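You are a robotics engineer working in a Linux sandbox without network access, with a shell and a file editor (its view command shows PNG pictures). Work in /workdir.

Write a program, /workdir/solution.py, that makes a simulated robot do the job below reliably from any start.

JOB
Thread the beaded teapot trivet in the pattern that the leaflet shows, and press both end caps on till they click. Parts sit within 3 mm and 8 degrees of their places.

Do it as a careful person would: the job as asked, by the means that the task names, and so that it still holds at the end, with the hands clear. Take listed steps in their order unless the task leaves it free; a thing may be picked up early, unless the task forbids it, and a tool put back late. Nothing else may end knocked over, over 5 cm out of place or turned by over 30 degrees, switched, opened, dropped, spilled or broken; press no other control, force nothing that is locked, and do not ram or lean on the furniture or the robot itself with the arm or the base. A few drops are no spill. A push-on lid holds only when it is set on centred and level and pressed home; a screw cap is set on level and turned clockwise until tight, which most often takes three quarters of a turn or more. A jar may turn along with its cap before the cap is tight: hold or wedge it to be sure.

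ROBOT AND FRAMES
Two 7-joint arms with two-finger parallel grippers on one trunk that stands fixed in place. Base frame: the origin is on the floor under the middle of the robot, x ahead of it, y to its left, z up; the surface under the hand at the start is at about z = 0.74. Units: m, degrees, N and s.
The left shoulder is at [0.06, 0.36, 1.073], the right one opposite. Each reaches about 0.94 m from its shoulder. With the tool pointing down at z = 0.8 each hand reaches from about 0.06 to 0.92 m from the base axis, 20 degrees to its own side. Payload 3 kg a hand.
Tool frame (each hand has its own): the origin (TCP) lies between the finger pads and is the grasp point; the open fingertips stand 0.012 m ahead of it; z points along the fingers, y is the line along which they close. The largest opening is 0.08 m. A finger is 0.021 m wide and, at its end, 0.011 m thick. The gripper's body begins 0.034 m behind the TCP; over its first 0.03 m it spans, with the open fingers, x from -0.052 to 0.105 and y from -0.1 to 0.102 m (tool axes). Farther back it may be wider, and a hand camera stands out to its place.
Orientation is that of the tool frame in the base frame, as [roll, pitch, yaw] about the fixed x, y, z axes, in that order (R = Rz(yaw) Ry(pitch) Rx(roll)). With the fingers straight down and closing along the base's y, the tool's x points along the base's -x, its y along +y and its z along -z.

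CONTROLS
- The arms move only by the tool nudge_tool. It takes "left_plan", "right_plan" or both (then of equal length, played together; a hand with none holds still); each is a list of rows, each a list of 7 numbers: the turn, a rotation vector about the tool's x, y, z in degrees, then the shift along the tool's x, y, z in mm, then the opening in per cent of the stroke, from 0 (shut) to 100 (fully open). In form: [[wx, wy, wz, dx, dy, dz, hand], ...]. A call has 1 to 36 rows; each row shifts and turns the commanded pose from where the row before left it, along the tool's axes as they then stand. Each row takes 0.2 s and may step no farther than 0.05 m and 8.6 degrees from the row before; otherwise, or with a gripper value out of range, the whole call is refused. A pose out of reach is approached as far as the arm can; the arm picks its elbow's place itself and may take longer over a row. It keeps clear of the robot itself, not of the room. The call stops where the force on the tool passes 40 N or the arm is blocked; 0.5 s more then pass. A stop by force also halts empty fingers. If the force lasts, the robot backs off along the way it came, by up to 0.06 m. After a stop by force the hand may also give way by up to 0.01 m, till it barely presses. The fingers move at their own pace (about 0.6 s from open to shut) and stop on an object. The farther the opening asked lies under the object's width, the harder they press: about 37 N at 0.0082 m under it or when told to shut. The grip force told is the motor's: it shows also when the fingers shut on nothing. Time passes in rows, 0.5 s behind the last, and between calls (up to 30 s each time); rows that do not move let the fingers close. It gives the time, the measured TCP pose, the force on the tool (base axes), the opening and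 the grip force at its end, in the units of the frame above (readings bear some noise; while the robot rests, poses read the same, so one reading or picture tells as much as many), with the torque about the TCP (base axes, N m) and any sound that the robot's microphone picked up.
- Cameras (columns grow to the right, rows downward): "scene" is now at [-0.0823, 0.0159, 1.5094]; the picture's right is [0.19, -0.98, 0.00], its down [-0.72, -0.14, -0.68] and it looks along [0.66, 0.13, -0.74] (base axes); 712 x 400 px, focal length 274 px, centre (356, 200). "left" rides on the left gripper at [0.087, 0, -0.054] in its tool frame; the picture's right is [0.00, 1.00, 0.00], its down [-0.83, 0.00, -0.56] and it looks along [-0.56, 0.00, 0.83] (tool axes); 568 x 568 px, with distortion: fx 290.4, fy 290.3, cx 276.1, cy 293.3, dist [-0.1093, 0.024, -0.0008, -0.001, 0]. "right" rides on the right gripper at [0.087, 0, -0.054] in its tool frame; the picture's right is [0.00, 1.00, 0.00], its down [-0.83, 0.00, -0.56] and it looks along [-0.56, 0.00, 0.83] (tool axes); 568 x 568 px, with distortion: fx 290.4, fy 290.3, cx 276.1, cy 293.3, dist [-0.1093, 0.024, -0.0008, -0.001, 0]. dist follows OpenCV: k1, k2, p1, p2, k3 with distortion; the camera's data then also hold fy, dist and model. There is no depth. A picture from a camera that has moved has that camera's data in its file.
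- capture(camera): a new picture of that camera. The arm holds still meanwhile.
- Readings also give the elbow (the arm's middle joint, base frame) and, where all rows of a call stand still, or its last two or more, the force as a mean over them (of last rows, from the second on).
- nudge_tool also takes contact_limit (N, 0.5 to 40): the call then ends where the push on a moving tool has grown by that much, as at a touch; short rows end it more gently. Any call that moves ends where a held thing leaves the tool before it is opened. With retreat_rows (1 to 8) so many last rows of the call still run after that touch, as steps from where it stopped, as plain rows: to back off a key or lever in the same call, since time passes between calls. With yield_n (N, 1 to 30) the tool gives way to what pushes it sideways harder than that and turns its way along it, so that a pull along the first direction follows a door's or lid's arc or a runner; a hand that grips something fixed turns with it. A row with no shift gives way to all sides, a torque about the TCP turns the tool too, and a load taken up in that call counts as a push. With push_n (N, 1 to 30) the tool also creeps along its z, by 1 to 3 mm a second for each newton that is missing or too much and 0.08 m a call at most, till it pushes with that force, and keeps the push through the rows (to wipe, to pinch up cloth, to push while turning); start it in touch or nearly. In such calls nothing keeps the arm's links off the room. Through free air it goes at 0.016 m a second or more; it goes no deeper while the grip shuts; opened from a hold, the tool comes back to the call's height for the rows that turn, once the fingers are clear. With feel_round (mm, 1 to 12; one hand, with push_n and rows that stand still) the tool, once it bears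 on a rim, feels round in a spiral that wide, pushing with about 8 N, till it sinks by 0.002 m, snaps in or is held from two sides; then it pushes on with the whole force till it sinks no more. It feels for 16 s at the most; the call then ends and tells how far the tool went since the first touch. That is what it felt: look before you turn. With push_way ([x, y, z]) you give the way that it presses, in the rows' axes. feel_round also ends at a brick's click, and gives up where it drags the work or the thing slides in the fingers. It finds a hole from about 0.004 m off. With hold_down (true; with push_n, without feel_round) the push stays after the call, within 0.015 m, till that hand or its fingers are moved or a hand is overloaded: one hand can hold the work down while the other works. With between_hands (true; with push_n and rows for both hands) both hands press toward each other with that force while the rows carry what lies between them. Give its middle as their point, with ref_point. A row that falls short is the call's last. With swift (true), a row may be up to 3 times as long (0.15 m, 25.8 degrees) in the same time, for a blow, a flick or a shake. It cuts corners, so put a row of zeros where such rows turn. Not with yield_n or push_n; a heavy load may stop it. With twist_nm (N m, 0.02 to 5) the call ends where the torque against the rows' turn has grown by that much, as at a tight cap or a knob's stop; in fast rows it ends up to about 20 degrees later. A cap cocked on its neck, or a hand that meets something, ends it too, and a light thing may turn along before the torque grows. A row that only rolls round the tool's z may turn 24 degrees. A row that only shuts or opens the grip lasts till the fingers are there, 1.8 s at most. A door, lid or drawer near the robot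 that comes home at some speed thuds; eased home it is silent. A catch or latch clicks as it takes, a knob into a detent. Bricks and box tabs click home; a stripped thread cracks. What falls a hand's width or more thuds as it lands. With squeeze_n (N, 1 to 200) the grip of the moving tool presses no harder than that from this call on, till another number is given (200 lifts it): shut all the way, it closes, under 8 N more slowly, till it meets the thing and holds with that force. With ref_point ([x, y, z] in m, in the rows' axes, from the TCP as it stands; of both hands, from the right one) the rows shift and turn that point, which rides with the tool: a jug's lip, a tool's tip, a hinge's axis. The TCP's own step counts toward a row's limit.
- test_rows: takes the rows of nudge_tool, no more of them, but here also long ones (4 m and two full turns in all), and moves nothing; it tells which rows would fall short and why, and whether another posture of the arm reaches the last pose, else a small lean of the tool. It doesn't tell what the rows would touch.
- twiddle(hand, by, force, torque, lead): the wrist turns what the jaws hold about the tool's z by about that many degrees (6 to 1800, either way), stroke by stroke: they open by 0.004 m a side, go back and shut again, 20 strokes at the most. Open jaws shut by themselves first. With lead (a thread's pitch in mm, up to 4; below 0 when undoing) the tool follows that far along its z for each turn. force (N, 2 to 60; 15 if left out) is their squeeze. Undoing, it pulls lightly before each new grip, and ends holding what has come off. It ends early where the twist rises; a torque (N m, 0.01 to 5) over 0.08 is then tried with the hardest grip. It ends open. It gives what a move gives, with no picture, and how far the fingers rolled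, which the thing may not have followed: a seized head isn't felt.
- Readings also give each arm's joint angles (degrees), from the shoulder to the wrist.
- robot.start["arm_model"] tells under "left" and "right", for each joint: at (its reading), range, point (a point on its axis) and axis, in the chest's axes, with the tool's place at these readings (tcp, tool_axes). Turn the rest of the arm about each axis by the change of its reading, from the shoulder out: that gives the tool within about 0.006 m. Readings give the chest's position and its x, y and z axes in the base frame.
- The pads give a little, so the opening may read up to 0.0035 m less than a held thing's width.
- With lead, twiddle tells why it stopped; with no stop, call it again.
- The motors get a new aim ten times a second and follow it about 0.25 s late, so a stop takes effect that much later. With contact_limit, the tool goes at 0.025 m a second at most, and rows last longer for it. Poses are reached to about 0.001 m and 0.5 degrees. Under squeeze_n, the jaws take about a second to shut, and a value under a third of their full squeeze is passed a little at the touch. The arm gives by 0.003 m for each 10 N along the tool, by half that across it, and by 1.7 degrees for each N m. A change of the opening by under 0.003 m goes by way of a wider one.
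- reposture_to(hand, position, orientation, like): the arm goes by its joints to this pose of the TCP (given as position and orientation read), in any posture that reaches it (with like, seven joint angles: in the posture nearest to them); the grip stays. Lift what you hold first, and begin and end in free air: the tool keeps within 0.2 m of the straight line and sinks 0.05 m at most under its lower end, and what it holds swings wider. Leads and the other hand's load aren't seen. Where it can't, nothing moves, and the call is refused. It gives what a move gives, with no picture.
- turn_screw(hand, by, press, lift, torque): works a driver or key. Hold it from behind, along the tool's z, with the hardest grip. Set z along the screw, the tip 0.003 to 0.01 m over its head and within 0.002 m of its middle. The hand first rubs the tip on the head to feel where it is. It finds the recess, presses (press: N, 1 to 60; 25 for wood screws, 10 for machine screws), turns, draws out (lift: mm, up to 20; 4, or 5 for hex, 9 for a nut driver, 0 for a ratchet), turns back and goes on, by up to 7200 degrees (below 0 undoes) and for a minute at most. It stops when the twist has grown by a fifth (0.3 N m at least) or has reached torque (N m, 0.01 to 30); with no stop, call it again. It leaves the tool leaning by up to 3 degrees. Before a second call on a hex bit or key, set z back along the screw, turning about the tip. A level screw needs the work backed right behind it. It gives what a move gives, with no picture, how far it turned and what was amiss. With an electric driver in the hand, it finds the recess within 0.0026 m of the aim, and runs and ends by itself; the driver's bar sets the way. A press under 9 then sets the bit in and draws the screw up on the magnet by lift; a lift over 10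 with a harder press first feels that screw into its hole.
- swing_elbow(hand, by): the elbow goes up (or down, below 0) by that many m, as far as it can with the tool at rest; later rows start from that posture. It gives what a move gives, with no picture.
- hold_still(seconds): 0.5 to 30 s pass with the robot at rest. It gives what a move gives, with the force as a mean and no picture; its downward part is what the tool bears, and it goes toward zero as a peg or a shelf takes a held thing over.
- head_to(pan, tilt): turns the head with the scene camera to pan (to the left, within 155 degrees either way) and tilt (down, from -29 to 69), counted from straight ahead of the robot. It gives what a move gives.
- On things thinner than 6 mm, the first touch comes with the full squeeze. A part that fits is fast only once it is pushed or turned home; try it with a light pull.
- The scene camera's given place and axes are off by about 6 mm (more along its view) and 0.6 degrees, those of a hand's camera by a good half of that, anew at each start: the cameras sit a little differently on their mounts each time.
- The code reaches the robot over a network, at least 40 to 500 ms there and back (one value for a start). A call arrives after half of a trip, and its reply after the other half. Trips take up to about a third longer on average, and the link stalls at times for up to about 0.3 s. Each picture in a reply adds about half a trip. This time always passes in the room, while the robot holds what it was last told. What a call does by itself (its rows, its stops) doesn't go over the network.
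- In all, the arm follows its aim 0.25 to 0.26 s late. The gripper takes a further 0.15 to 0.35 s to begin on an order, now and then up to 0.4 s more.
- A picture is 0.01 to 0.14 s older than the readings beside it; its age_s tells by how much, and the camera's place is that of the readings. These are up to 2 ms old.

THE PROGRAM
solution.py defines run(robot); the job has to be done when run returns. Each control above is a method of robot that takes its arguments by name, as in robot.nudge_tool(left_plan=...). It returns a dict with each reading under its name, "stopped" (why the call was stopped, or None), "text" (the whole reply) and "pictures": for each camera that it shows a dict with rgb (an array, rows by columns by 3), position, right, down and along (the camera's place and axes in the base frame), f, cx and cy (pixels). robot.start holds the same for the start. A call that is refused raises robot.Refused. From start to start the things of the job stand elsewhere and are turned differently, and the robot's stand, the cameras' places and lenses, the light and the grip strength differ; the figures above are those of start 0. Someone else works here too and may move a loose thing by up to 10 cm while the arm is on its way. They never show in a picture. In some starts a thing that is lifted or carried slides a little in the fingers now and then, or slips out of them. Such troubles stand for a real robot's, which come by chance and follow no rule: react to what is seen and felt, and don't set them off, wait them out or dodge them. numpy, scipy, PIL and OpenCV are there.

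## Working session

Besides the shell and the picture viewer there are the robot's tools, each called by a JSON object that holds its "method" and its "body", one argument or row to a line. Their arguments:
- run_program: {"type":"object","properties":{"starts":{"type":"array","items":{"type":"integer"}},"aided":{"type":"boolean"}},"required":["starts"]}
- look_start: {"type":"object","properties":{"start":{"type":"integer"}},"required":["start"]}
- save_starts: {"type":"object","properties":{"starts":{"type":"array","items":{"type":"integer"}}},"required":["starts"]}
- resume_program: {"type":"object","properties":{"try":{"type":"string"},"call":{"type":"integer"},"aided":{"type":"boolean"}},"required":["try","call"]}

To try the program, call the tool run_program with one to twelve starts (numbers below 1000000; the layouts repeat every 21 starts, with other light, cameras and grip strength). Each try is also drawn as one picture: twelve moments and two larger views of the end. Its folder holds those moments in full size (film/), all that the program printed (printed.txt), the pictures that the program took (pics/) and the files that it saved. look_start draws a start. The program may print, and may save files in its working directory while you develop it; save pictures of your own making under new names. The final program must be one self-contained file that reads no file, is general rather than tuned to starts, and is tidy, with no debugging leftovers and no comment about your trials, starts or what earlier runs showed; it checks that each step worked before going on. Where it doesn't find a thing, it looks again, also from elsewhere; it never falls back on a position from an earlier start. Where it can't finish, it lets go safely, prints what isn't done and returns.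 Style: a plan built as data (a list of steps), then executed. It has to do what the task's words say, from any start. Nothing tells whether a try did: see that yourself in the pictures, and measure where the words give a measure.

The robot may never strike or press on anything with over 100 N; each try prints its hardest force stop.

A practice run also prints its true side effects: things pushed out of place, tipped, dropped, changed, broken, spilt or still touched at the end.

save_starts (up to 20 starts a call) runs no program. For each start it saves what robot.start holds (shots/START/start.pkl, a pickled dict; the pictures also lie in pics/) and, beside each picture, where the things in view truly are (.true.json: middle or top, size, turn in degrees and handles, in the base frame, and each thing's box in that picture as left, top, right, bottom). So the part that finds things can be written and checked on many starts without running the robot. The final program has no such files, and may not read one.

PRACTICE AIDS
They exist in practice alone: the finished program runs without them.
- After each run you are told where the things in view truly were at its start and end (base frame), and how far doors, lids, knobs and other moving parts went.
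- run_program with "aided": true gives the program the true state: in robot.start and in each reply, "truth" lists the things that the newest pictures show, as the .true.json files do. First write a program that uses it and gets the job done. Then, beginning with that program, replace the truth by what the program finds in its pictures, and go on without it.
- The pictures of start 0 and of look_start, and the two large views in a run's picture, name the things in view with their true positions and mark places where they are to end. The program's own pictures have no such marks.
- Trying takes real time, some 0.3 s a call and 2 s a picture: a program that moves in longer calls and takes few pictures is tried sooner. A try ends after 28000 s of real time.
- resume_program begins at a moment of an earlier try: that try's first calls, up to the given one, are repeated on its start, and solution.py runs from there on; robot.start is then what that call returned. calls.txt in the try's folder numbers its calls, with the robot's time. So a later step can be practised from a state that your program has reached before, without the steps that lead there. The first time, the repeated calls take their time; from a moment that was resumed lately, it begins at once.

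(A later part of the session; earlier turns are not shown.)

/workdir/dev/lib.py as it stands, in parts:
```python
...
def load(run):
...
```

{"method": "run_program", "body": {
  "starts": [52,42,46,50,51,53,54,55,56,57]
}}

```text
start 52: the program ran to its end; ended at 1469 s after 604 calls; force stops 0; side effects: none; picture: runs/034_start52/film.png
truly, at the start (base frame, m): large red bead middle [0.673, 0.04, 0.763], turned -94.0 degrees; large cream bead middle [0.796, -0.004, 0.763], turned 4.0 degrees; large cream bead middle [0.561, 0.146, 0.763], turned 7.0 degrees; large red bead middle [0.779, 0.221, 0.763], turned -110.0 degrees; large black bead middle [0.483, -0.001, 0.763], turned 31.0 degrees; large green bead middle [0.831, 0.295, 0.752], turned 77.0 degrees; large green bead middle [0.685, -0.02, 0.763], turned 85.0 degrees; large black bead middle [0.57, -0.273, 0.763], turned 160.0 degrees; large black bead middle [0.734, 0.219, 0.763], turned 96.0 degrees; large green bead middle [0.532, 0.481, 0.763], turned 135.0 degrees; large green bead middle [0.465, 0.355, 0.763], turned 113.0 degrees; large black bead middle [0.473, 0.432, 0.763], turned -89.0 degrees; large red bead middle [0.543, -0.219, 0.763], turned 121.0 degrees; large cream bead middle [0.711, 0.284, 0.763], turned -20.0 degrees; large cream bead middle [0.765, 0.179, 0.763], turned -171.0 degrees; large red bead middle [0.461, -0.105, 0.763], turned 148.0 degrees
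truly, at the end (base frame, m): large red bead middle [0.605, 0.159, 0.779], turned -5.0 degrees; large cream bead middle [0.606, 0.123, 0.854], turned -1.0 degrees; large cream bead middle [0.605, 0.123, 0.779], turned -8.0 degrees; large red bead middle [0.605, 0.051, 0.854], turned -156.0 degrees; large black bead middle [0.605, 0.16, 0.801], turned 31.0 degrees; large green bead middle [0.605, 0.088, 0.833], turned -83.0 degrees; large green bead middle [0.606, 0.123, 0.801], turned 86.0 degrees; large black bead middle [0.605, 0.052, 0.833], turned 161.0 degrees; large black bead middle [0.605, 0.052, 0.801], turned 136.0 degrees; large green bead middle [0.605, 0.124, 0.833], turned 135.0 degrees; large green bead middle [0.606, 0.087, 0.801], turned 104.0 degrees; large black bead middle [0.605, 0.159, 0.833], turned -82.0 degrees; large red bead middle [0.604, 0.16, 0.854], turned 119.0 degrees; large cream bead middle [0.605, 0.087, 0.854], turned -19.0 degrees; large cream bead middle [0.605, 0.088, 0.779], turned -171.0 degrees; large red bead middle [0.605, 0.052, 0.779], turned 149.0 degrees
T 0 the fingers met something on the way to the end cap
The trivet is threaded and both end caps are on.
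calls 604 pics 129 real s 2247 cpu 211

start 42: the program ran to its end; ended at 1194 s after 511 calls; force stops 0; side effects: none; picture: runs/034_start42/film.png
truly, at the start (base frame, m): large red bead middle [0.803, -0.02, 0.763], turned 3.0 degrees; large cream bead middle [0.822, -0.098, 0.763], turned 24.0 degrees; large cream bead middle [0.725, -0.019, 0.763], turned 94.0 degrees; large red bead middle [0.55, 0.198, 0.763], turned -131.0 degrees; large black bead middle [0.549, -0.025, 0.763], turned -174.0 degrees; large green bead middle [0.547, 0.121, 0.763], turned 129.0 degrees; large green bead middle [0.702, -0.077, 0.763], turned 80.0 degrees; large black bead middle [0.552, -0.157, 0.763], turned -24.0 degrees; large black bead middle [0.654, 0.459, 0.763], turned 112.0 degrees; large green bead middle [0.857, 0.312, 0.763], turned -44.0 degrees; large green bead middle [0.626, 0.509, 0.763], turned 163.0 degrees; large black bead middle [0.673, 0.387, 0.763], turned 71.0 degrees; large red bead middle [0.552, -0.073, 0.763], turned -139.0 degrees; large cream bead middle [0.522, 0.265, 0.763], turned -96.0 degrees; large cream bead middle [0.551, 0.393, 0.763], turned 155.0 degrees; large red bead middle [0.759, -0.114, 0.763], turned 21.0 degrees
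truly, at the end (base frame, m): large red bead middle [0.655, 0.208, 0.779], turned 30.0 degrees; large cream bead middle [0.655, 0.137, 0.779], turned 31.0 degrees; large cream bead middle [0.655, 0.137, 0.854], turned 105.0 degrees; large red bead middle [0.656, 0.1, 0.779], turned -170.0 degrees; large black bead middle [0.655, 0.208, 0.801], turned -153.0 degrees; large green bead middle [0.654, 0.137, 0.801], turned 167.0 degrees; large green bead middle [0.656, 0.172, 0.833], turned 49.0 degrees; large black bead middle [0.655, 0.101, 0.833], turned -24.0 degrees; large black bead middle [0.654, 0.209, 0.833], turned 112.0 degrees; large green bead middle [0.655, 0.174, 0.801], turned -59.0 degrees; large green bead middle [0.655, 0.137, 0.833], turned 164.0 degrees; large black bead middle [0.656, 0.101, 0.801], turned 30.0 degrees; large red bead middle [0.654, 0.209, 0.854], turned -85.0 degrees; large cream bead middle [0.655, 0.172, 0.779], turned -95.0 degrees; large cream bead middle [0.654, 0.173, 0.854], turned 134.0 degrees; large red bead middle [0.655, 0.101, 0.854], turned 22.0 degrees
The trivet is threaded and both end caps are on.
calls 511 pics 111 real s 1751 cpu 104

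start 46: the program ran to its end; ended at 1070 s after 456 calls; force stops 0; side effects: none; picture: runs/034_start46/film.png
truly, at the start (base frame, m): large red bead middle [0.622, 0.029, 0.763], turned -13.0 degrees; large cream bead middle [0.831, 0.024, 0.763], turned 35.0 degrees; large cream bead middle [0.7, 0.027, 0.763], turned -107.0 degrees; large red bead middle [0.738, 0.434, 0.763], turned 51.0 degrees; large black bead middle [0.638, -0.139, 0.763], turned -85.0 degrees; large green bead middle [0.812, 0.424, 0.763], turned 149.0 degrees; large green bead middle [0.811, -0.102, 0.763], turned 85.0 degrees; large black bead middle [0.579, -0.163, 0.763], turned 31.0 degrees; large black bead middle [0.817, 0.277, 0.763], turned 87.0 degrees; large green bead middle [0.861, 0.268, 0.763], turned 135.0 degrees; large green bead middle [0.657, 0.509, 0.763], turned 155.0 degrees; large black bead middle [0.739, 0.208, 0.763], turned -107.0 degrees; large red bead middle [0.707, -0.172, 0.763], turned 103.0 degrees; large cream bead middle [0.78, 0.375, 0.763], turned -3.0 degrees; large cream bead middle [0.52, 0.487, 0.763], turned 133.0 degrees; large red bead middle [0.769, 0.121, 0.763], turned -64.0 degrees
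truly, at the end (base frame, m): large red bead middle [0.656, 0.209, 0.779], turned -12.0 degrees; large cream bead middle [0.656, 0.137, 0.779], turned 95.0 degrees; large cream bead middle [0.655, 0.173, 0.779], turned -101.0 degrees; large red bead middle [0.655, 0.208, 0.854], turned 48.0 degrees; large black bead middle [0.655, 0.208, 0.833], turned -112.0 degrees; large green bead middle [0.655, 0.137, 0.801], turned 149.0 degrees; large green bead middle [0.656, 0.136, 0.833], turned 85.0 degrees; large black bead middle [0.656, 0.101, 0.833], turned 32.0 degrees; large black bead middle [0.655, 0.1, 0.801], turned 91.0 degrees; large green bead middle [0.655, 0.174, 0.801], turned -158.0 degrees; large green bead middle [0.656, 0.173, 0.833], turned 157.0 degrees; large black bead middle [0.656, 0.208, 0.801], turned -176.0 degrees; large red bead middle [0.656, 0.102, 0.854], turned 105.0 degrees; large cream bead middle [0.655, 0.173, 0.854], turned -3.0 degrees; large cream bead middle [0.655, 0.136, 0.854], turned 133.0 degrees; large red bead middle [0.655, 0.102, 0.779], turned -77.0 degrees
The trivet is threaded and both end caps are on.
calls 456 pics 101 real s 1613 cpu 88

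start 50: the program ran to its end; ended at 1177 s after 543 calls; force stops 0; side effects: tv bead3 on the floor; picture: runs/034_start50/film.png
truly, at the start (base frame, m): large red bead middle [0.722, -0.068, 0.763], turned 3.0 degrees; large cream bead middle [0.652, -0.168, 0.763], turned 65.0 degrees; large cream bead middle [0.821, -0.154, 0.763], turned -126.0 degrees; large red bead middle [0.642, 0.145, 0.763], turned 165.0 degrees; large black bead middle [0.61, 0.028, 0.763], turned -98.0 degrees; large green bead middle [0.639, 0.218, 0.763], turned -67.0 degrees; large green bead middle [0.608, -0.048, 0.763], turned 134.0 degrees; large black bead middle [0.596, -0.117, 0.763], turned -116.0 degrees; large black bead middle [0.717, 0.422, 0.763], turned -35.0 degrees; large green bead middle [0.621, 0.444, 0.763], turned -98.0 degrees; large green bead middle [0.682, 0.304, 0.763], turned -91.0 degrees; large black bead middle [0.628, 0.308, 0.763], turned 0.0 degrees; large red bead middle [0.721, -0.228, 0.763], turned 36.0 degrees; large cream bead middle [0.742, 0.256, 0.763], turned 164.0 degrees; large cream bead middle [0.573, 0.29, 0.763], turned 47.0 degrees; large red bead middle [0.769, -0.167, 0.763], turned -81.0 degrees
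truly, at the end (base frame, m): large red bead middle [0.705, 0.158, 0.779], turned 54.0 degrees; large cream bead middle [0.705, 0.124, 0.855], turned 11.0 degrees; large cream bead middle [0.706, 0.086, 0.855], turned -129.0 degrees; large red bead middle [0.542, 0.569, 0.012], turned 94.0 degrees; large black bead middle [0.705, 0.158, 0.801], turned -69.0 degrees; large green bead middle [0.704, 0.122, 0.801], turned -75.0 degrees; large green bead middle [0.705, 0.122, 0.833], turned 112.0 degrees; large black bead middle [0.705, 0.05, 0.833], turned 173.0 degrees; large black bead middle [0.705, 0.158, 0.833], turned -34.0 degrees; large green bead middle [0.705, 0.086, 0.833], turned -99.0 degrees; large green bead middle [0.704, 0.087, 0.801], turned -71.0 degrees; large black bead middle [0.705, 0.05, 0.801], turned 1.0 degrees; large red bead middle [0.705, 0.051, 0.779], turned 31.0 degrees; large cream bead middle [0.705, 0.122, 0.779], turned 154.0 degrees; large cream bead middle [0.704, 0.087, 0.779], turned 46.0 degrees; large red bead middle [0.704, 0.158, 0.855], turned -71.0 degrees
T 0 the red bead slipped out
T 16 no red bead is to be found
Not done: could not put the red bead on rod 4 (part 17 of 20), nor any later step: no red bead is to be found.
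calls 543 pics 140 real s 1664 cpu 115

start 51: the program ran to its end; ended at 1093 s after 471 calls; force stops 0; side effects: none; picture: runs/034_start51/film.png
truly, at the start (base frame, m): large red bead middle [0.598, -0.161, 0.763], turned 66.0 degrees; large cream bead middle [0.494, -0.217, 0.763], turned 116.0 degrees; large cream bead middle [0.634, 0.007, 0.763], turned -17.0 degrees; large red bead middle [0.552, 0.199, 0.763], turned 5.0 degrees; large black bead middle [0.494, 0.13, 0.763], turned 147.0 degrees; large green bead middle [0.627, 0.446, 0.763], turned -101.0 degrees; large green bead middle [0.624, 0.05, 0.763], turned 84.0 degrees; large black bead middle [0.542, 0.069, 0.763], turned -13.0 degrees; large black bead middle [0.589, 0.308, 0.763], turned 12.0 degrees; large green bead middle [0.461, 0.391, 0.763], turned 25.0 degrees; large green bead middle [0.585, 0.521, 0.763], turned -42.0 degrees; large black bead middle [0.612, 0.262, 0.763], turned -45.0 degrees; large red bead middle [0.805, -0.013, 0.763], turned -22.0 degrees; large cream bead middle [0.519, 0.485, 0.763], turned 116.0 degrees; large cream bead middle [0.562, 0.363, 0.763], turned 6.0 degrees; large red bead middle [0.696, -0.026, 0.763], turned -49.0 degrees
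truly, at the end (base frame, m): large red bead middle [0.606, 0.101, 0.854], turned 65.0 degrees; large cream bead middle [0.605, 0.137, 0.854], turned 113.0 degrees; large cream bead middle [0.605, 0.172, 0.779], turned -17.0 degrees; large red bead middle [0.605, 0.208, 0.779], turned 13.0 degrees; large black bead middle [0.605, 0.102, 0.801], turned -172.0 degrees; large green bead middle [0.605, 0.173, 0.833], turned -107.0 degrees; large green bead middle [0.605, 0.173, 0.801], turned 81.0 degrees; large black bead middle [0.605, 0.101, 0.833], turned -112.0 degrees; large black bead middle [0.604, 0.208, 0.801], turned -9.0 degrees; large green bead middle [0.604, 0.137, 0.801], turned 26.0 degrees; large green bead middle [0.605, 0.137, 0.833], turned -43.0 degrees; large black bead middle [0.605, 0.208, 0.833], turned -45.0 degrees; large red bead middle [0.605, 0.208, 0.854], turned -31.0 degrees; large cream bead middle [0.605, 0.173, 0.854], turned 114.0 degrees; large cream bead middle [0.605, 0.137, 0.779], turned 16.0 degrees; large red bead middle [0.605, 0.102, 0.779], turned -49.0 degrees
The trivet is threaded and both end caps are on.
calls 471 pics 103 real s 1610 cpu 103

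start 53: the program ran to its end; ended at 1211 s after 529 calls; force stops 0; side effects: none; picture: runs/034_start53/film.png
truly, at the start (base frame, m): large red bead middle [0.721, -0.064, 0.763], turned -151.0 degrees; large cream bead middle [0.521, -0.185, 0.763], turned -155.0 degrees; large cream bead middle [0.794, -0.013, 0.763], turned 119.0 degrees; large red bead middle [0.639, 0.285, 0.763], turned -21.0 degrees; large black bead middle [0.643, -0.068, 0.763], turned -15.0 degrees; large green bead middle [0.721, 0.201, 0.763], turned 114.0 degrees; large green bead middle [0.73, -0.02, 0.763], turned 170.0 degrees; large black bead middle [0.774, -0.169, 0.763], turned 53.0 degrees; large black bead middle [0.818, 0.226, 0.763], turned -92.0 degrees; large green bead middle [0.588, 0.418, 0.763], turned -96.0 degrees; large green bead middle [0.734, 0.287, 0.763], turned 38.0 degrees; large black bead middle [0.796, 0.299, 0.763], turned 22.0 degrees; large red bead middle [0.569, -0.29, 0.763], turned 180.0 degrees; large cream bead middle [0.877, 0.204, 0.752], turned 22.0 degrees; large cream bead middle [0.826, 0.132, 0.763], turned 169.0 degrees; large red bead middle [0.649, -0.276, 0.763], turned 139.0 degrees
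truly, at the end (base frame, m): large red bead middle [0.654, 0.108, 0.779], turned -154.0 degrees; large cream bead middle [0.655, 0.037, 0.779], turned -158.0 degrees; large cream bead middle [0.656, 0.073, 0.779], turned 107.0 degrees; large red bead middle [0.654, 0.109, 0.854], turned 20.0 degrees; large black bead middle [0.655, 0.108, 0.801], turned -133.0 degrees; large green bead middle [0.655, 0.037, 0.801], turned 114.0 degrees; large green bead middle [0.656, 0.073, 0.801], turned 131.0 degrees; large black bead middle [0.655, 0.11, 0.833], turned 50.0 degrees; large black bead middle [0.655, 0.002, 0.801], turned -91.0 degrees; large green bead middle [0.655, 0.037, 0.833], turned -97.0 degrees; large green bead middle [0.654, 0.073, 0.833], turned 37.0 degrees; large black bead middle [0.655, 0.002, 0.833], turned 21.0 degrees; large red bead middle [0.654, 0.001, 0.854], turned 180.0 degrees; large cream bead middle [0.655, 0.037, 0.854], turned 69.0 degrees; large cream bead middle [0.656, 0.073, 0.854], turned 164.0 degrees; large red bead middle [0.655, 0.002, 0.779], turned 132.0 degrees
T 0 the black bead slipped out
The trivet is threaded and both end caps are on.
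calls 529 pics 113 real s 1716 cpu 105

start 54: the program ran to its end; ended at 1634 s after 595 calls; force stops 0; side effects: none; picture: runs/034_start54/film.png
truly, at the start (base frame, m): large red bead middle [0.541, -0.228, 0.763], turned 1.0 degrees; large cream bead middle [0.697, -0.025, 0.763], turned 65.0 degrees; large cream bead middle [0.602, -0.126, 0.763], turned -109.0 degrees; large red bead middle [0.648, 0.478, 0.763], turned 129.0 degrees; large black bead middle [0.594, -0.244, 0.763], turned 130.0 degrees; large green bead middle [0.75, 0.365, 0.763], turned 30.0 degrees; large green bead middle [0.621, -0.006, 0.763], turned -139.0 degrees; large black bead middle [0.677, -0.097, 0.763], turned 106.0 degrees; large black bead middle [0.878, 0.226, 0.752], turned 95.0 degrees; large green bead middle [0.538, 0.363, 0.763], turned 151.0 degrees; large green bead middle [0.679, 0.419, 0.763], turned 129.0 degrees; large black bead middle [0.611, 0.266, 0.763], turned -180.0 degrees; large red bead middle [0.549, -0.153, 0.763], turned 128.0 degrees; large cream bead middle [0.661, 0.346, 0.763], turned 32.0 degrees; large cream bead middle [0.526, 0.429, 0.763], turned 3.0 degrees; large red bead middle [0.699, 0.053, 0.763], turned 33.0 degrees
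truly, at the end (base frame, m): large red bead middle [0.655, 0.159, 0.854], turned -2.0 degrees; large cream bead middle [0.654, 0.123, 0.779], turned 65.0 degrees; large cream bead middle [0.656, 0.087, 0.779], turned -62.0 degrees; large red bead middle [0.655, 0.05, 0.854], turned 130.0 degrees; large black bead middle [0.655, 0.051, 0.833], turned 133.0 degrees; large green bead middle [0.655, 0.087, 0.801], turned 30.0 degrees; large green bead middle [0.655, 0.123, 0.801], turned 179.0 degrees; large black bead middle [0.655, 0.159, 0.801], turned 107.0 degrees; large black bead middle [0.655, 0.051, 0.801], turned -70.0 degrees; large green bead middle [0.655, 0.123, 0.833], turned 153.0 degrees; large green bead middle [0.655, 0.086, 0.833], turned 130.0 degrees; large black bead middle [0.655, 0.159, 0.833], turned 100.0 degrees; large red bead middle [0.655, 0.052, 0.779], turned 150.0 degrees; large cream bead middle [0.655, 0.123, 0.854], turned -31.0 degrees; large cream bead middle [0.655, 0.087, 0.854], turned 7.0 degrees; large red bead middle [0.655, 0.159, 0.779], turned 34.0 degrees
T 0 the red bead slipped out
The trivet is threaded and both end caps are on.
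calls 595 pics 126 real s 2180 cpu 132

start 55: the program ran to its end; ended at 1135 s after 478 calls; force stops 0; side effects: none; picture: runs/034_start55/film.png
truly, at the start (base frame, m): large red bead middle [0.595, -0.156, 0.763], turned -18.0 degrees; large cream bead middle [0.591, 0.123, 0.763], turned -155.0 degrees; large cream bead middle [0.844, 0.037, 0.763], turned 150.0 degrees; large red bead middle [0.648, 0.512, 0.763], turned 141.0 degrees; large black bead middle [0.653, -0.163, 0.763], turned -21.0 degrees; large green bead middle [0.613, 0.442, 0.763], turned -122.0 degrees; large green bead middle [0.529, -0.017, 0.763], turned -10.0 degrees; large black bead middle [0.712, 0.116, 0.763], turned 164.0 degrees; large black bead middle [0.524, 0.346, 0.763], turned 140.0 degrees; large green bead middle [0.571, 0.258, 0.763], turned -104.0 degrees; large green bead middle [0.616, 0.312, 0.763], turned 28.0 degrees; large black bead middle [0.694, 0.315, 0.763], turned 127.0 degrees; large red bead middle [0.546, 0.032, 0.763], turned 107.0 degrees; large cream bead middle [0.539, 0.576, 0.763], turned -2.0 degrees; large cream bead middle [0.863, 0.2, 0.763], turned 4.0 degrees; large red bead middle [0.794, 0.015, 0.763], turned -67.0 degrees
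truly, at the end (base frame, m): large red bead middle [0.654, 0.15, 0.854], turned -17.0 degrees; large cream bead middle [0.655, 0.186, 0.779], turned -81.0 degrees; large cream bead middle [0.655, 0.222, 0.779], turned -167.0 degrees; large red bead middle [0.655, 0.258, 0.854], turned 141.0 degrees; large black bead middle [0.655, 0.15, 0.833], turned -18.0 degrees; large green bead middle [0.655, 0.222, 0.833], turned -142.0 degrees; large green bead middle [0.655, 0.187, 0.833], turned -40.0 degrees; large black bead middle [0.654, 0.15, 0.801], turned 163.0 degrees; large black bead middle [0.654, 0.259, 0.833], turned 140.0 degrees; large green bead middle [0.655, 0.186, 0.801], turned -148.0 degrees; large green bead middle [0.655, 0.222, 0.801], turned 46.0 degrees; large black bead middle [0.654, 0.258, 0.801], turned 114.0 degrees; large red bead middle [0.655, 0.258, 0.779], turned 177.0 degrees; large cream bead middle [0.655, 0.186, 0.854], turned 2.0 degrees; large cream bead middle [0.655, 0.222, 0.854], turned 5.0 degrees; large red bead middle [0.655, 0.15, 0.779], turned -75.0 degrees
The trivet is threaded and both end caps are on.
calls 478 pics 106 real s 1667 cpu 102

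start 56: the program ran to its end; ended at 1057 s after 405 calls; force stops 0; side effects: tv bead9 on the floor; picture: runs/034_start56/film.png
truly, at the start (base frame, m): large red bead middle [0.602, -0.162, 0.763], turned -56.0 degrees; large cream bead middle [0.807, -0.127, 0.763], turned -134.0 degrees; large cream bead middle [0.719, -0.007, 0.763], turned -112.0 degrees; large red bead middle [0.565, 0.401, 0.763], turned 127.0 degrees; large black bead middle [0.578, -0.262, 0.763], turned 29.0 degrees; large green bead middle [0.515, 0.28, 0.763], turned 130.0 degrees; large green bead middle [0.882, -0.109, 0.752], turned 87.0 degrees; large black bead middle [0.801, 0.047, 0.763], turned 170.0 degrees; large black bead middle [0.608, 0.161, 0.763], turned -99.0 degrees; large green bead middle [0.525, 0.2, 0.763], turned 128.0 degrees; large green bead middle [0.654, 0.454, 0.763], turned -12.0 degrees; large black bead middle [0.673, 0.397, 0.763], turned 91.0 degrees; large red bead middle [0.762, -0.179, 0.763], turned -96.0 degrees; large cream bead middle [0.766, 0.314, 0.763], turned 8.0 degrees; large cream bead middle [0.547, 0.152, 0.763], turned -64.0 degrees; large red bead middle [0.602, 0.026, 0.763], turned 156.0 degrees
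truly, at the end (base frame, m): large red bead middle [0.602, -0.162, 0.763], turned -56.0 degrees; large cream bead middle [0.807, -0.127, 0.763], turned -134.0 degrees; large cream bead middle [0.655, 0.124, 0.779], turned -126.0 degrees; large red bead middle [0.655, 0.051, 0.779], turned 127.0 degrees; large black bead middle [0.578, -0.262, 0.763], turned 29.0 degrees; large green bead middle [0.655, 0.087, 0.801], turned 130.0 degrees; large green bead middle [0.655, 0.123, 0.801], turned 26.0 degrees; large black bead middle [0.655, 0.051, 0.801], turned 162.0 degrees; large black bead middle [0.655, 0.159, 0.801], turned -97.0 degrees; large green bead middle [0.412, 0.022, 0.012], turned -159.0 degrees; large green bead middle [0.656, 0.123, 0.833], turned -13.0 degrees; large black bead middle [0.655, 0.159, 0.833], turned 91.0 degrees; large red bead middle [0.762, -0.179, 0.763], turned -96.0 degrees; large cream bead middle [0.766, 0.314, 0.763], turned 8.0 degrees; large cream bead middle [0.655, 0.087, 0.779], turned -106.0 degrees; large red bead middle [0.655, 0.16, 0.779], turned 155.0 degrees
T 6 the green bead slipped out
T 11 no green bead is to be found
Not done: could not put the green bead on rod 3 (part 12 of 20), nor any later step: no green bead is to be found.
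calls 405 pics 114 real s 1364 cpu 107

start 57: the program ran to its end; ended at 961 s after 441 calls; force stops 0; side effects: none; picture: runs/034_start57/film.png
truly, at the start (base frame, m): large red bead middle [0.579, 0.171, 0.763], turned -135.0 degrees; large cream bead middle [0.538, -0.007, 0.763], turned 65.0 degrees; large cream bead middle [0.665, 0.047, 0.763], turned 128.0 degrees; large red bead middle [0.575, 0.262, 0.763], turned -3.0 degrees; large black bead middle [0.529, -0.123, 0.763], turned -90.0 degrees; large green bead middle [0.632, 0.474, 0.763], turned 89.0 degrees; large green bead middle [0.566, -0.166, 0.763], turned -172.0 degrees; large black bead middle [0.54, 0.087, 0.763], turned -180.0 degrees; large black bead middle [0.678, 0.422, 0.763], turned 150.0 degrees; large green bead middle [0.572, 0.457, 0.763], turned 80.0 degrees; large green bead middle [0.582, 0.218, 0.763], turned -26.0 degrees; large black bead middle [0.618, 0.363, 0.763], turned 135.0 degrees; large red bead middle [0.861, -0.025, 0.763], turned -51.0 degrees; large cream bead middle [0.68, 0.479, 0.763], turned 67.0 degrees; large cream bead middle [0.77, 0.43, 0.763], turned -29.0 degrees; large red bead middle [0.64, -0.14, 0.763], turned -92.0 degrees
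truly, at the end (base frame, m): large red bead middle [0.654, 0.21, 0.854], turned 133.0 degrees; large cream bead middle [0.655, 0.138, 0.779], turned 27.0 degrees; large cream bead middle [0.655, 0.173, 0.779], turned 132.0 degrees; large red bead middle [0.655, 0.102, 0.779], turned -15.0 degrees; large black bead middle [0.655, 0.102, 0.833], turned -119.0 degrees; large green bead middle [0.654, 0.137, 0.833], turned 119.0 degrees; large green bead middle [0.655, 0.173, 0.833], turned -171.0 degrees; large black bead middle [0.655, 0.209, 0.801], turned -177.0 degrees; large black bead middle [0.655, 0.209, 0.833], turned 152.0 degrees; large green bead middle [0.655, 0.138, 0.801], turned 78.0 degrees; large green bead middle [0.655, 0.173, 0.801], turned -75.0 degrees; large black bead middle [0.656, 0.101, 0.801], turned 146.0 degrees; large red bead middle [0.655, 0.208, 0.779], turned -50.0 degrees; large cream bead middle [0.655, 0.138, 0.854], turned 70.0 degrees; large cream bead middle [0.655, 0.174, 0.854], turned -29.0 degrees; large red bead middle [0.655, 0.101, 0.854], turned -111.0 degrees
The trivet is threaded and both end caps are on.
calls 441 pics 99 real s 1520 cpu 87
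```

```bash
cd /workdir && cat dev/lib.py && for s in 50 56 53 54; do echo == $s; grep -n -B6 -A3 "slipped out" runs/034_start$s/notes.txt | cut -c1-260; done
```

```text
import pickle,glob,os,sys,json,time
import numpy as np,cv2
np.set_printoptions(precision=4,suppress=True,linewidth=200)
def note(*a): pass
for _f in sorted(glob.glob('/workdir/src/*.py')):
    exec(compile(open(_f).read(),_f,'exec'))
def load(run):
    run=run if '/' in run else glob.glob('/workdir/runs/'+run+'*')[0] if not os.path.exists('/workdir/runs/'+run) else '/workdir/runs/'+run
    d=pickle.load(open(run+'/log.pkl','rb')); shots=[]; last=d['start']; truth={}
    files=sorted(glob.glob(run+'/pics/*.png'),key=lambda f:int(os.path.basename(f).split("_")[0]))
    files=files[len(files)-sum(len(e['pics']) for e in d['log']):]
    for e in d['log']:
        if 'left_position' in e['out']: last=e['out']
        for c,p in e['pics'].items():
            p=dict(p); p['rgb']=cv2.imread(files[len(shots)])[...,::-1].copy()
            shots.append(dict(n=e['n'],cam=c,pic=p,gap=last.get(c+'_finger_gap'),truth=e['out'].get('truth') or [],read=last))
    return d,shots
def all_truth(shots):
    out=[]
    for s in shots:
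        for t in s['truth']:
            c=t.get('centre')
            if c is not None and not any(o['name']==t['name'] and np.linalg.norm(np.subtract(o['centre'],c))<0.004 for o in out): out.append(t)
    return out
def tile(ims,cols,path='/tmp/a.png'):
    ims=list(ims)
    while len(ims)%cols: ims.append(np.zeros_like(ims[0]))
    cv2.imwrite(path,np.vstack([np.hstack(ims[i:i+cols]) for i in range(0,len(ims),cols)])[...,::-1])
def surveyed(run):
    M=pickle.load(open('/workdir/dev/mounts.pkl','rb'))
    d,sh=load(run); board=find_board([View(p) for p in d['start']['pictures'].values()],0.004)
    vs=[]
    for s in sh:
        v=View(s['pic'],M[run,s['cam']]); v.balance(board); v.arm=s['cam']; vs.append(v)
    return d,sh,find_board(vs,0.002),vs
class FakeRobot:
    def __init__(s,start): s.start=start
def offline(run):
    W=pickle.load(open('/workdir/dev/worlds.pkl','rb'))[run]
    d=pickle.load(open('/workdir/'+run+'/log.pkl','rb'))
    arms=[Arm(FakeRobot(d['start']),n) for n in ('left','right')]
    w=World(W['board']); w.frame=W['frame']
    K={k.name:k for k in ROUND_KINDS+BAR_KINDS}
    w.parts=[Part(K[n],c,a) for n,c,a,t in W['parts']]
    return w,arms
def in_hand(part,pose):
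    A=tool_axes(pose); return Part(part.kind,(part.centre-pose[:3])@A,A.T@part.axes)
import re
def mounts(run):
    M={}
    for l in open(run+'/notes.txt'):
        m=re.match(r'\[\d+\] mount (\w+) \[(.*?)\]',l)
        if m: M[m.group(1)]=np.array(m.group(2).split(),float)/1000
    return M
def views_of(run,a=0,b=9999):
    d,sh=load(run); M=mounts(run); board=pickle.load(open(run+'/world.pkl','rb'))['board']; out=[]; col={}
    for s in sh:
        if a<=s['n']<=b and s['cam'] in M:
            v=View(s['pic'],M[s['cam']],s['gap']); col[s['cam']]=v.balance(board,col.get(s['cam'])); v.n=s['n']; v.truth=s['truth']; out.append(v)
    return board,out
def rectified(v,c,half=0.016,size=320,gain=1.6):
    f,s=across(unit(c-v.place)); g=np.linspace(-half,half,size)
    return np.clip(v.sample(v.rgb,c+g[None,:,None]*f+g[:,None,None]*s)*gain,0,255).astype(np.uint8).copy()
== 50
57-[129] path 11 0.0 [806 828 850 850 828 806 800 800 800 800 800]
58-[132] down [-0.3855  0.4176 -3.4965] stopped in row 13 (left hand): the force on the tool changed by as much as was asked; the commanded pose now lies on the row's line, as far along as the tool got [0.4, -0.1, 0.1]
59-[147] axis red bead [-0.12    0.0673  0.9905] 0.71 1
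60-[147] pick red bead [0.6052 0.0911 0.763 ] left [  0.6052   0.0911   0.766  -40.       0.       0.    ] 0.038400000000000004 0.0 0.06 err [ 1.5366 -2.3223  0.9179]
61-[150] gap 0.0244
62-[150] path 8 0.0 [860 880 880 880 880 880 894 916]
63:[151] TROUBLE the red bead slipped out [  0.6533   0.1579   0.9163 -89.8      0.1     -0.1   ]
64-[152] search red bead
65-[162] elbow left [61.4, 20.3, -41.4, 127.6, -27.3, 16.5, 69.3]
66-[166] elbow left [41.7, 16.6, -21.8, 126.0, -42.2, 20.4, 79.6]
== 56
103-[203] thread 5 25.1 None [0.7, 1.1, 0.9]
104-[207] seat 5 [-0.6626 -0.2839  0.6667] 0.55 0.95 0.5734611065227678
105-[210] axis green bead [-0.0737  0.1079  0.9914] 0.86 1
106-[210] pick green bead [0.5252 0.2003 0.7631] left [  0.5252   0.2003   0.7661 -90.       0.       0.    ] 0.038400000000000004 0.0 0.06 err [-0.3397  1.2732  0.6837]
107-[213] gap 0.0245
108-[213] path 10 0.0 [826 848 870 880 880 880 880 870 882 904]
109:[214] TROUBLE the green bead slipped out [  0.5698   0.1347   0.8824 -89.4      0.2     -0.3   ]
110-[215] search green bead
111-[282] axis green bead [-0.0578  0.0954  0.9938] 0.8 1
112-[282] pick green bead [0.515  0.2804 0.7631] left [  0.515    0.2804   0.7661 -90.       0.       0.    ] 0.038400000000000004 0.0 0.06 err [ 1.1391  0.0286 -1.3729]
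== 53
57-[121] elbow left [44.5, 22.1, -41.7, 123.1, -38.1, 30.5, -81.5]
58-[124] axis black bead [-0.0212  0.1109  0.9936] 1.23 1
59-[124] pick black bead [ 0.6437 -0.0687  0.7626] left [  0.6437  -0.0687   0.7656 -80.       0.       0.    ] 0.038400000000000004 0.0 0.09 err [ 1.6253 -0.3586 -1.324 ]
60-[127] gap 0.0242
61-[127] spot [  0.595   -0.0866   0.7687 -90.       0.       0.    ] 0.35
62-[127] path 5 0.0 [800 800 800 800 800]
63:[128] TROUBLE the black bead slipped out [  0.5979  -0.0862   0.8004 -89.3     -0.2      0.3   ]
64-[129] search black bead
65-[138] elbow right [-25.3, 19.9, 48.9, 128.2, 26.7, 25.0, -83.2]
66-[142] elbow right [-14.7, 16.9, 38.3, 127.5, 35.1, 27.2, -88.9]
== 54
71-[165] elbow right [-3.3, 57.1, 25.3, 56.1, 7.7, 79.3, -109.2]
72-[170] now [(array([ 0.7692, -0.1218,  0.7596]), array([-0.1555,  0.9878, -0.0018]))] [ 0.7709 -0.1241  0.76  ] [-0.2441  0.9698 -0.0004]
73-[175] axis red bead [-0.0348  0.0967  0.9947] 1.0 1
74-[175] pick red bead [0.7333 0.2046 0.7633] left [   0.7333    0.2046    0.7663 -110.        0.        0.    ] 0.038400000000000004 0.0 0.06 err [ 0.8936 -2.4397 -0.8846]
75-[178] gap 0.0244
76-[178] path 5 0.0 [838 860 880 896 918]
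77:[179] TROUBLE the red bead slipped out [  0.7096   0.1613   0.9148 -91.       0.1      0.3   ]
78-[180] search red bead
79-[195] axis red bead [-0.074   0.0905  0.9931] 0.85 1
80-[195] pick red bead [0.6579 0.2336 0.7633] left [  0.6579   0.2336   0.7663 -90.       0.       0.    ] 0.038400000000000004 0.0 0.06 err [-0.5496 -1.7069 -1.9614]
```

```bash
cd /workdir && ls runs | tr '\n' ' ' && grep -c "slipped out\|moved in the fingers" runs/*/notes.txt | grep -v ":0"
```

```text
003_start0 004_start0 005_start0 006_start0 007_start0 008_start1 008_start10 008_start12 008_start3 008_start6 009_start0 009_start1 009_start10 009_start12 009_start16 009_start19 009_start3 009_start6 010_start19 010_start7 011_start7 012_start19 013_start112 013_start28 013_start49 013_start7 013_start70 013_start91 014_start7 015_start0 015_start13 015_start19 015_start2 015_start7 015_start9 016_start0 016_start13 017_start2 018_start9 019_start9 020_start9 021_start15 021_start19 021_start2 021_start4 021_start5 021_start7 021_start8 021_start9 022_start11 022_start12 022_start15 022_start16 022_start19 022_start2 022_start5 022_start7 022_start9 023_start1 023_start10 023_start12 023_start14 023_start16 023_start17 023_start18 023_start2 023_start8 024_start1 024_start10 024_start2 024_start3 024_start6 024_start8 025_start21 025_start22 025_start23 025_start25 025_start29 025_start31 025_start33 025_start34 025_start35 025_start37 025_start38 025_start39 026_start1 026_start10 026_start3 026_start6 027_start1 027_start10 027_start3 027_start6 028_start3 028_start6 029_start24 029_start27 029_start48 029_start6 030_start22 031_start22 031_start24 031_start26 031_start27 031_start30 031_start31 032_start31 033_start32 033_start36 033_start40 033_start43 033_start44 033_start45 033_start47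 033_start52 034_start42 034_start46 034_start50 034_start51 034_start52 034_start53 034_start54 034_start55 034_start56 034_start57 runs/010_start7/notes.txt:1
runs/015_start19/notes.txt:1
runs/015_start7/notes.txt:2
runs/015_start9/notes.txt:1
runs/021_start19/notes.txt:6
runs/021_start5/notes.txt:1
runs/021_start7/notes.txt:3
runs/021_start9/notes.txt:4
runs/022_start11/notes.txt:4
runs/022_start19/notes.txt:1
runs/022_start7/notes.txt:1
runs/023_start8/notes.txt:1
runs/025_start25/notes.txt:1
runs/025_start33/notes.txt:2
runs/025_start34/notes.txt:1
runs/025_start38/notes.txt:3
runs/025_start39/notes.txt:1
runs/028_start6/notes.txt:1
runs/031_start22/notes.txt:1
runs/031_start27/notes.txt:2
runs/033_start45/notes.txt:6
runs/034_start50/notes.txt:1
runs/034_start53/notes.txt:1
runs/034_start54/notes.txt:1
runs/034_start56/notes.txt:1
```

```bash
cd /workdir && cat > /tmp/s.py <<'E'
exec(open('dev/lib.py').read())
for run,n in (('runs/034_start50',151),('runs/034_start56',214),('runs/034_start54',179),('runs/034_start53',128)):
    d=pickle.load(open(run+'/log.pkl','rb'))
    for e in d['log']:
        if n-2<=e['n']<=n:
            print(run,e['n'],e['call'],{k:(len(v) if 'plan' in k else v) for k,v in e['kw'].items()}); print('   ',e['out'].get('stopped'),e['out'].get('heard'), e['out'].get('time'))
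    print([e for e in d['log'] if e['n']==n][0]['out']['text'][:900])
E
python3 /tmp/s.py; ls runs/034_start50 runs/034_start50/film
```

```text
runs/034_start50 149 nudge_tool {'left_plan': 15, 'contact_limit': 4}
    None None 353.7
runs/034_start50 150 nudge_tool {'left_plan': 2, 'squeeze_n': 3}
    None None 356.5
runs/034_start50 151 nudge_tool {'left_plan': 15}
    stopped in row 15 (left hand): the held thing left the tool; the commanded pose is now the measured one thud, thud 360.9
time: 360.9
left_position: [0.6533, 0.1579, 0.9163]
left_orientation: [-179.9, -0.1, 90.2]
left_contact_force: [0.5, -0.5, -0.7]
left_ft_torque: [0.02, 0.0, 0.02]
left_finger_gap: 0.0066
left_gripper_force: 0.1
left_joint angles: [15.8, 24.0, 3.2, 109.6, -2.0, 46.6, -69.7]
left_elbow: [0.2538, 0.3002, 1.3297]
right_position: [0.4025, -0.4399, 1.0379]
right_orientation: [-180.0, 0.0, -179.7]
right_contact_force: [0.2, -0.5, 0.3]
right_ft_torque: [0.03, 0.01, -0.05]
right_finger_gap: 0.0337
right_gripper_force: 0.0
right_joint angles: [-27.6, -34.2, 14.2, 155.7, 9.3, 58.0, -21.0]
right_elbow: [-0.0284, -0.2898, 1.3788]
left joints allow a turn about the tool's z of: [170.0, -220.0]
chest position: [-0.0001, 0.0001, 1.0729]
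chest axes: [[1.0, 0.0, 0.0], [0.0, 1.0, 0.0], [0.0, 0.0, 1.0]]
head pan, tilt: [10.7, 46.4]
heard: thud, thud
stopped in row 15 (left hand): the held thing left the too
runs/034_start56 212 nudge_tool {'left_plan': 15, 'contact_limit': 4}
    None None 586.0
runs/034_start56 213 nudge_tool {'left_plan': 2, 'squeeze_n': 3}
    None None 589.2
runs/034_start56 214 nudge_tool {'left_plan': 15}
    stopped in row 12 (left hand): the held thing left the tool; the commanded pose is now the measured one thud 592.8
time: 592.8
left_position: [0.5698, 0.1347, 0.8824]
left_orientation: [-179.7, -0.2, 90.6]
left_contact_force: [-0.5, -1.6, -0.3]
left_ft_torque: [0.01, 0.04, 0.02]
left_finger_gap: 0.0103
left_gripper_force: 0.0
left_joint angles: [24.5, 17.8, -0.6, 125.6, 0.2, 37.1, -65.7]
left_elbow: [0.2189, 0.2861, 1.3476]
right_position: [0.4005, -0.4425, 1.0397]
right_orientation: [180.0, -0.2, -179.9]
right_contact_force: [0.0, -0.7, -1.0]
right_ft_torque: [0.06, 0.0, -0.02]
right_finger_gap: 0.0337
right_gripper_force: 0.0
right_joint angles: [7.3, -35.7, -20.3, 155.5, -13.6, 59.4, -2.4]
right_elbow: [-0.0547, -0.4045, 1.3761]
left joints allow a turn about the tool's z of: [180.0, -220.0]
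chest position: [0.0004, -0.0005, 1.073]
chest axes: [[1.0, 0.0, -0.0002], [0.0, 1.0, 0.0003], [0.0002, -0.0003, 1.0]]
head pan, tilt: [8.3, 46.0]
heard: thud
stopped in row 12 (left hand): the held thing left
runs/034_start54 177 nudge_tool {'left_plan': 15, 'contact_limit': 4}
    None None 548.0
runs/034_start54 178 nudge_tool {'left_plan': 2, 'squeeze_n': 3}
    None None 553.1
runs/034_start54 179 nudge_tool {'left_plan': 11}
    stopped in row 11 (left hand): the held thing left the tool; the commanded pose is now the measured one None 556.5
time: 556.5
left_position: [0.7096, 0.1613, 0.9148]
left_orientation: [179.7, -0.1, 89.0]
left_contact_force: [-0.1, 0.6, 0.4]
left_ft_torque: [0.01, 0.01, -0.01]
left_finger_gap: 0.0053
left_gripper_force: 0.1
left_joint angles: [15.9, 32.3, 1.3, 96.2, -1.1, 51.2, -73.2]
left_elbow: [0.2863, 0.2914, 1.294]
right_position: [0.3984, -0.4401, 1.0391]
right_orientation: [179.8, -0.2, -179.8]
right_contact_force: [-0.4, -0.4, 0.2]
right_ft_torque: [0.01, 0.0, -0.01]
right_finger_gap: 0.0804
right_gripper_force: 0.0
right_joint angles: [-24.5, -34.6, 10.9, 156.1, 7.3, 58.4, -19.5]
right_elbow: [-0.0375, -0.301, 1.3767]
left joints allow a turn about the tool's z of: [160.0, -220.0]
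chest position: [-0.0002, -0.0001, 1.0729]
chest axes: [[1.0, 0.0, 0.0001], [0.0, 1.0, 0.0001], [-0.0001, -0.0001, 1.0]]
head pan, tilt: [7.9, 44.3]
stopped in row 11 (left hand): the held thing left the tool; the 
runs/034_start53 126 nudge_tool {'left_plan': 15, 'contact_limit': 4}
    None None 328.1
runs/034_start53 127 nudge_tool {'left_plan': 2, 'squeeze_n': 3}
    None None 330.5
runs/034_start53 128 nudge_tool {'left_plan': 9}
    stopped in row 9 (left hand): the held thing left the tool; the commanded pose is now the measured one None 333.8
time: 333.8
left_position: [0.5979, -0.0862, 0.8004]
left_orientation: [179.7, 0.2, 90.7]
left_contact_force: [-0.3, -0.8, -0.3]
left_ft_torque: [0.03, -0.03, -0.01]
left_finger_gap: 0.0178
left_gripper_force: 0.0
left_joint angles: [50.4, 47.6, -12.7, 89.8, 13.5, 43.8, -57.3]
left_elbow: [0.2565, 0.1511, 1.2275]
right_position: [0.3976, -0.439, 1.039]
right_orientation: [179.7, 0.1, 179.9]
right_contact_force: [0.6, 0.2, 1.1]
right_ft_torque: [0.06, -0.01, -0.02]
right_finger_gap: 0.0386
right_gripper_force: 0.1
right_joint angles: [5.4, -36.1, -18.3, 156.3, -12.1, 58.9, -3.2]
right_elbow: [-0.0607, -0.395, 1.374]
left joints allow a turn about the tool's z of: [180.0, -200.0]
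chest position: [-0.0003, 0.0001, 1.073]
chest axes: [[1.0, 0.0, 0.0001], [0.0, 1.0, 0.0], [-0.0001, 0.0, 1.0]]
head pan, tilt: [5.3, 46.4]
stopped in row 9 (left hand): the held thing left the tool; the commanded
runs/034_start50:
calls.txt
film
film.png
log.pkl
notes.txt
pics
printed.txt
solution.py
world.pkl

runs/034_start50/film:
00_0s.png
01_38s.png
02_97s.png
03_145s.png
04_207s.png
05_292s.png
06_366s.png
07_512s.png
08_710s.png
09_878s.png
10_1026s.png
11_1177s.png
```

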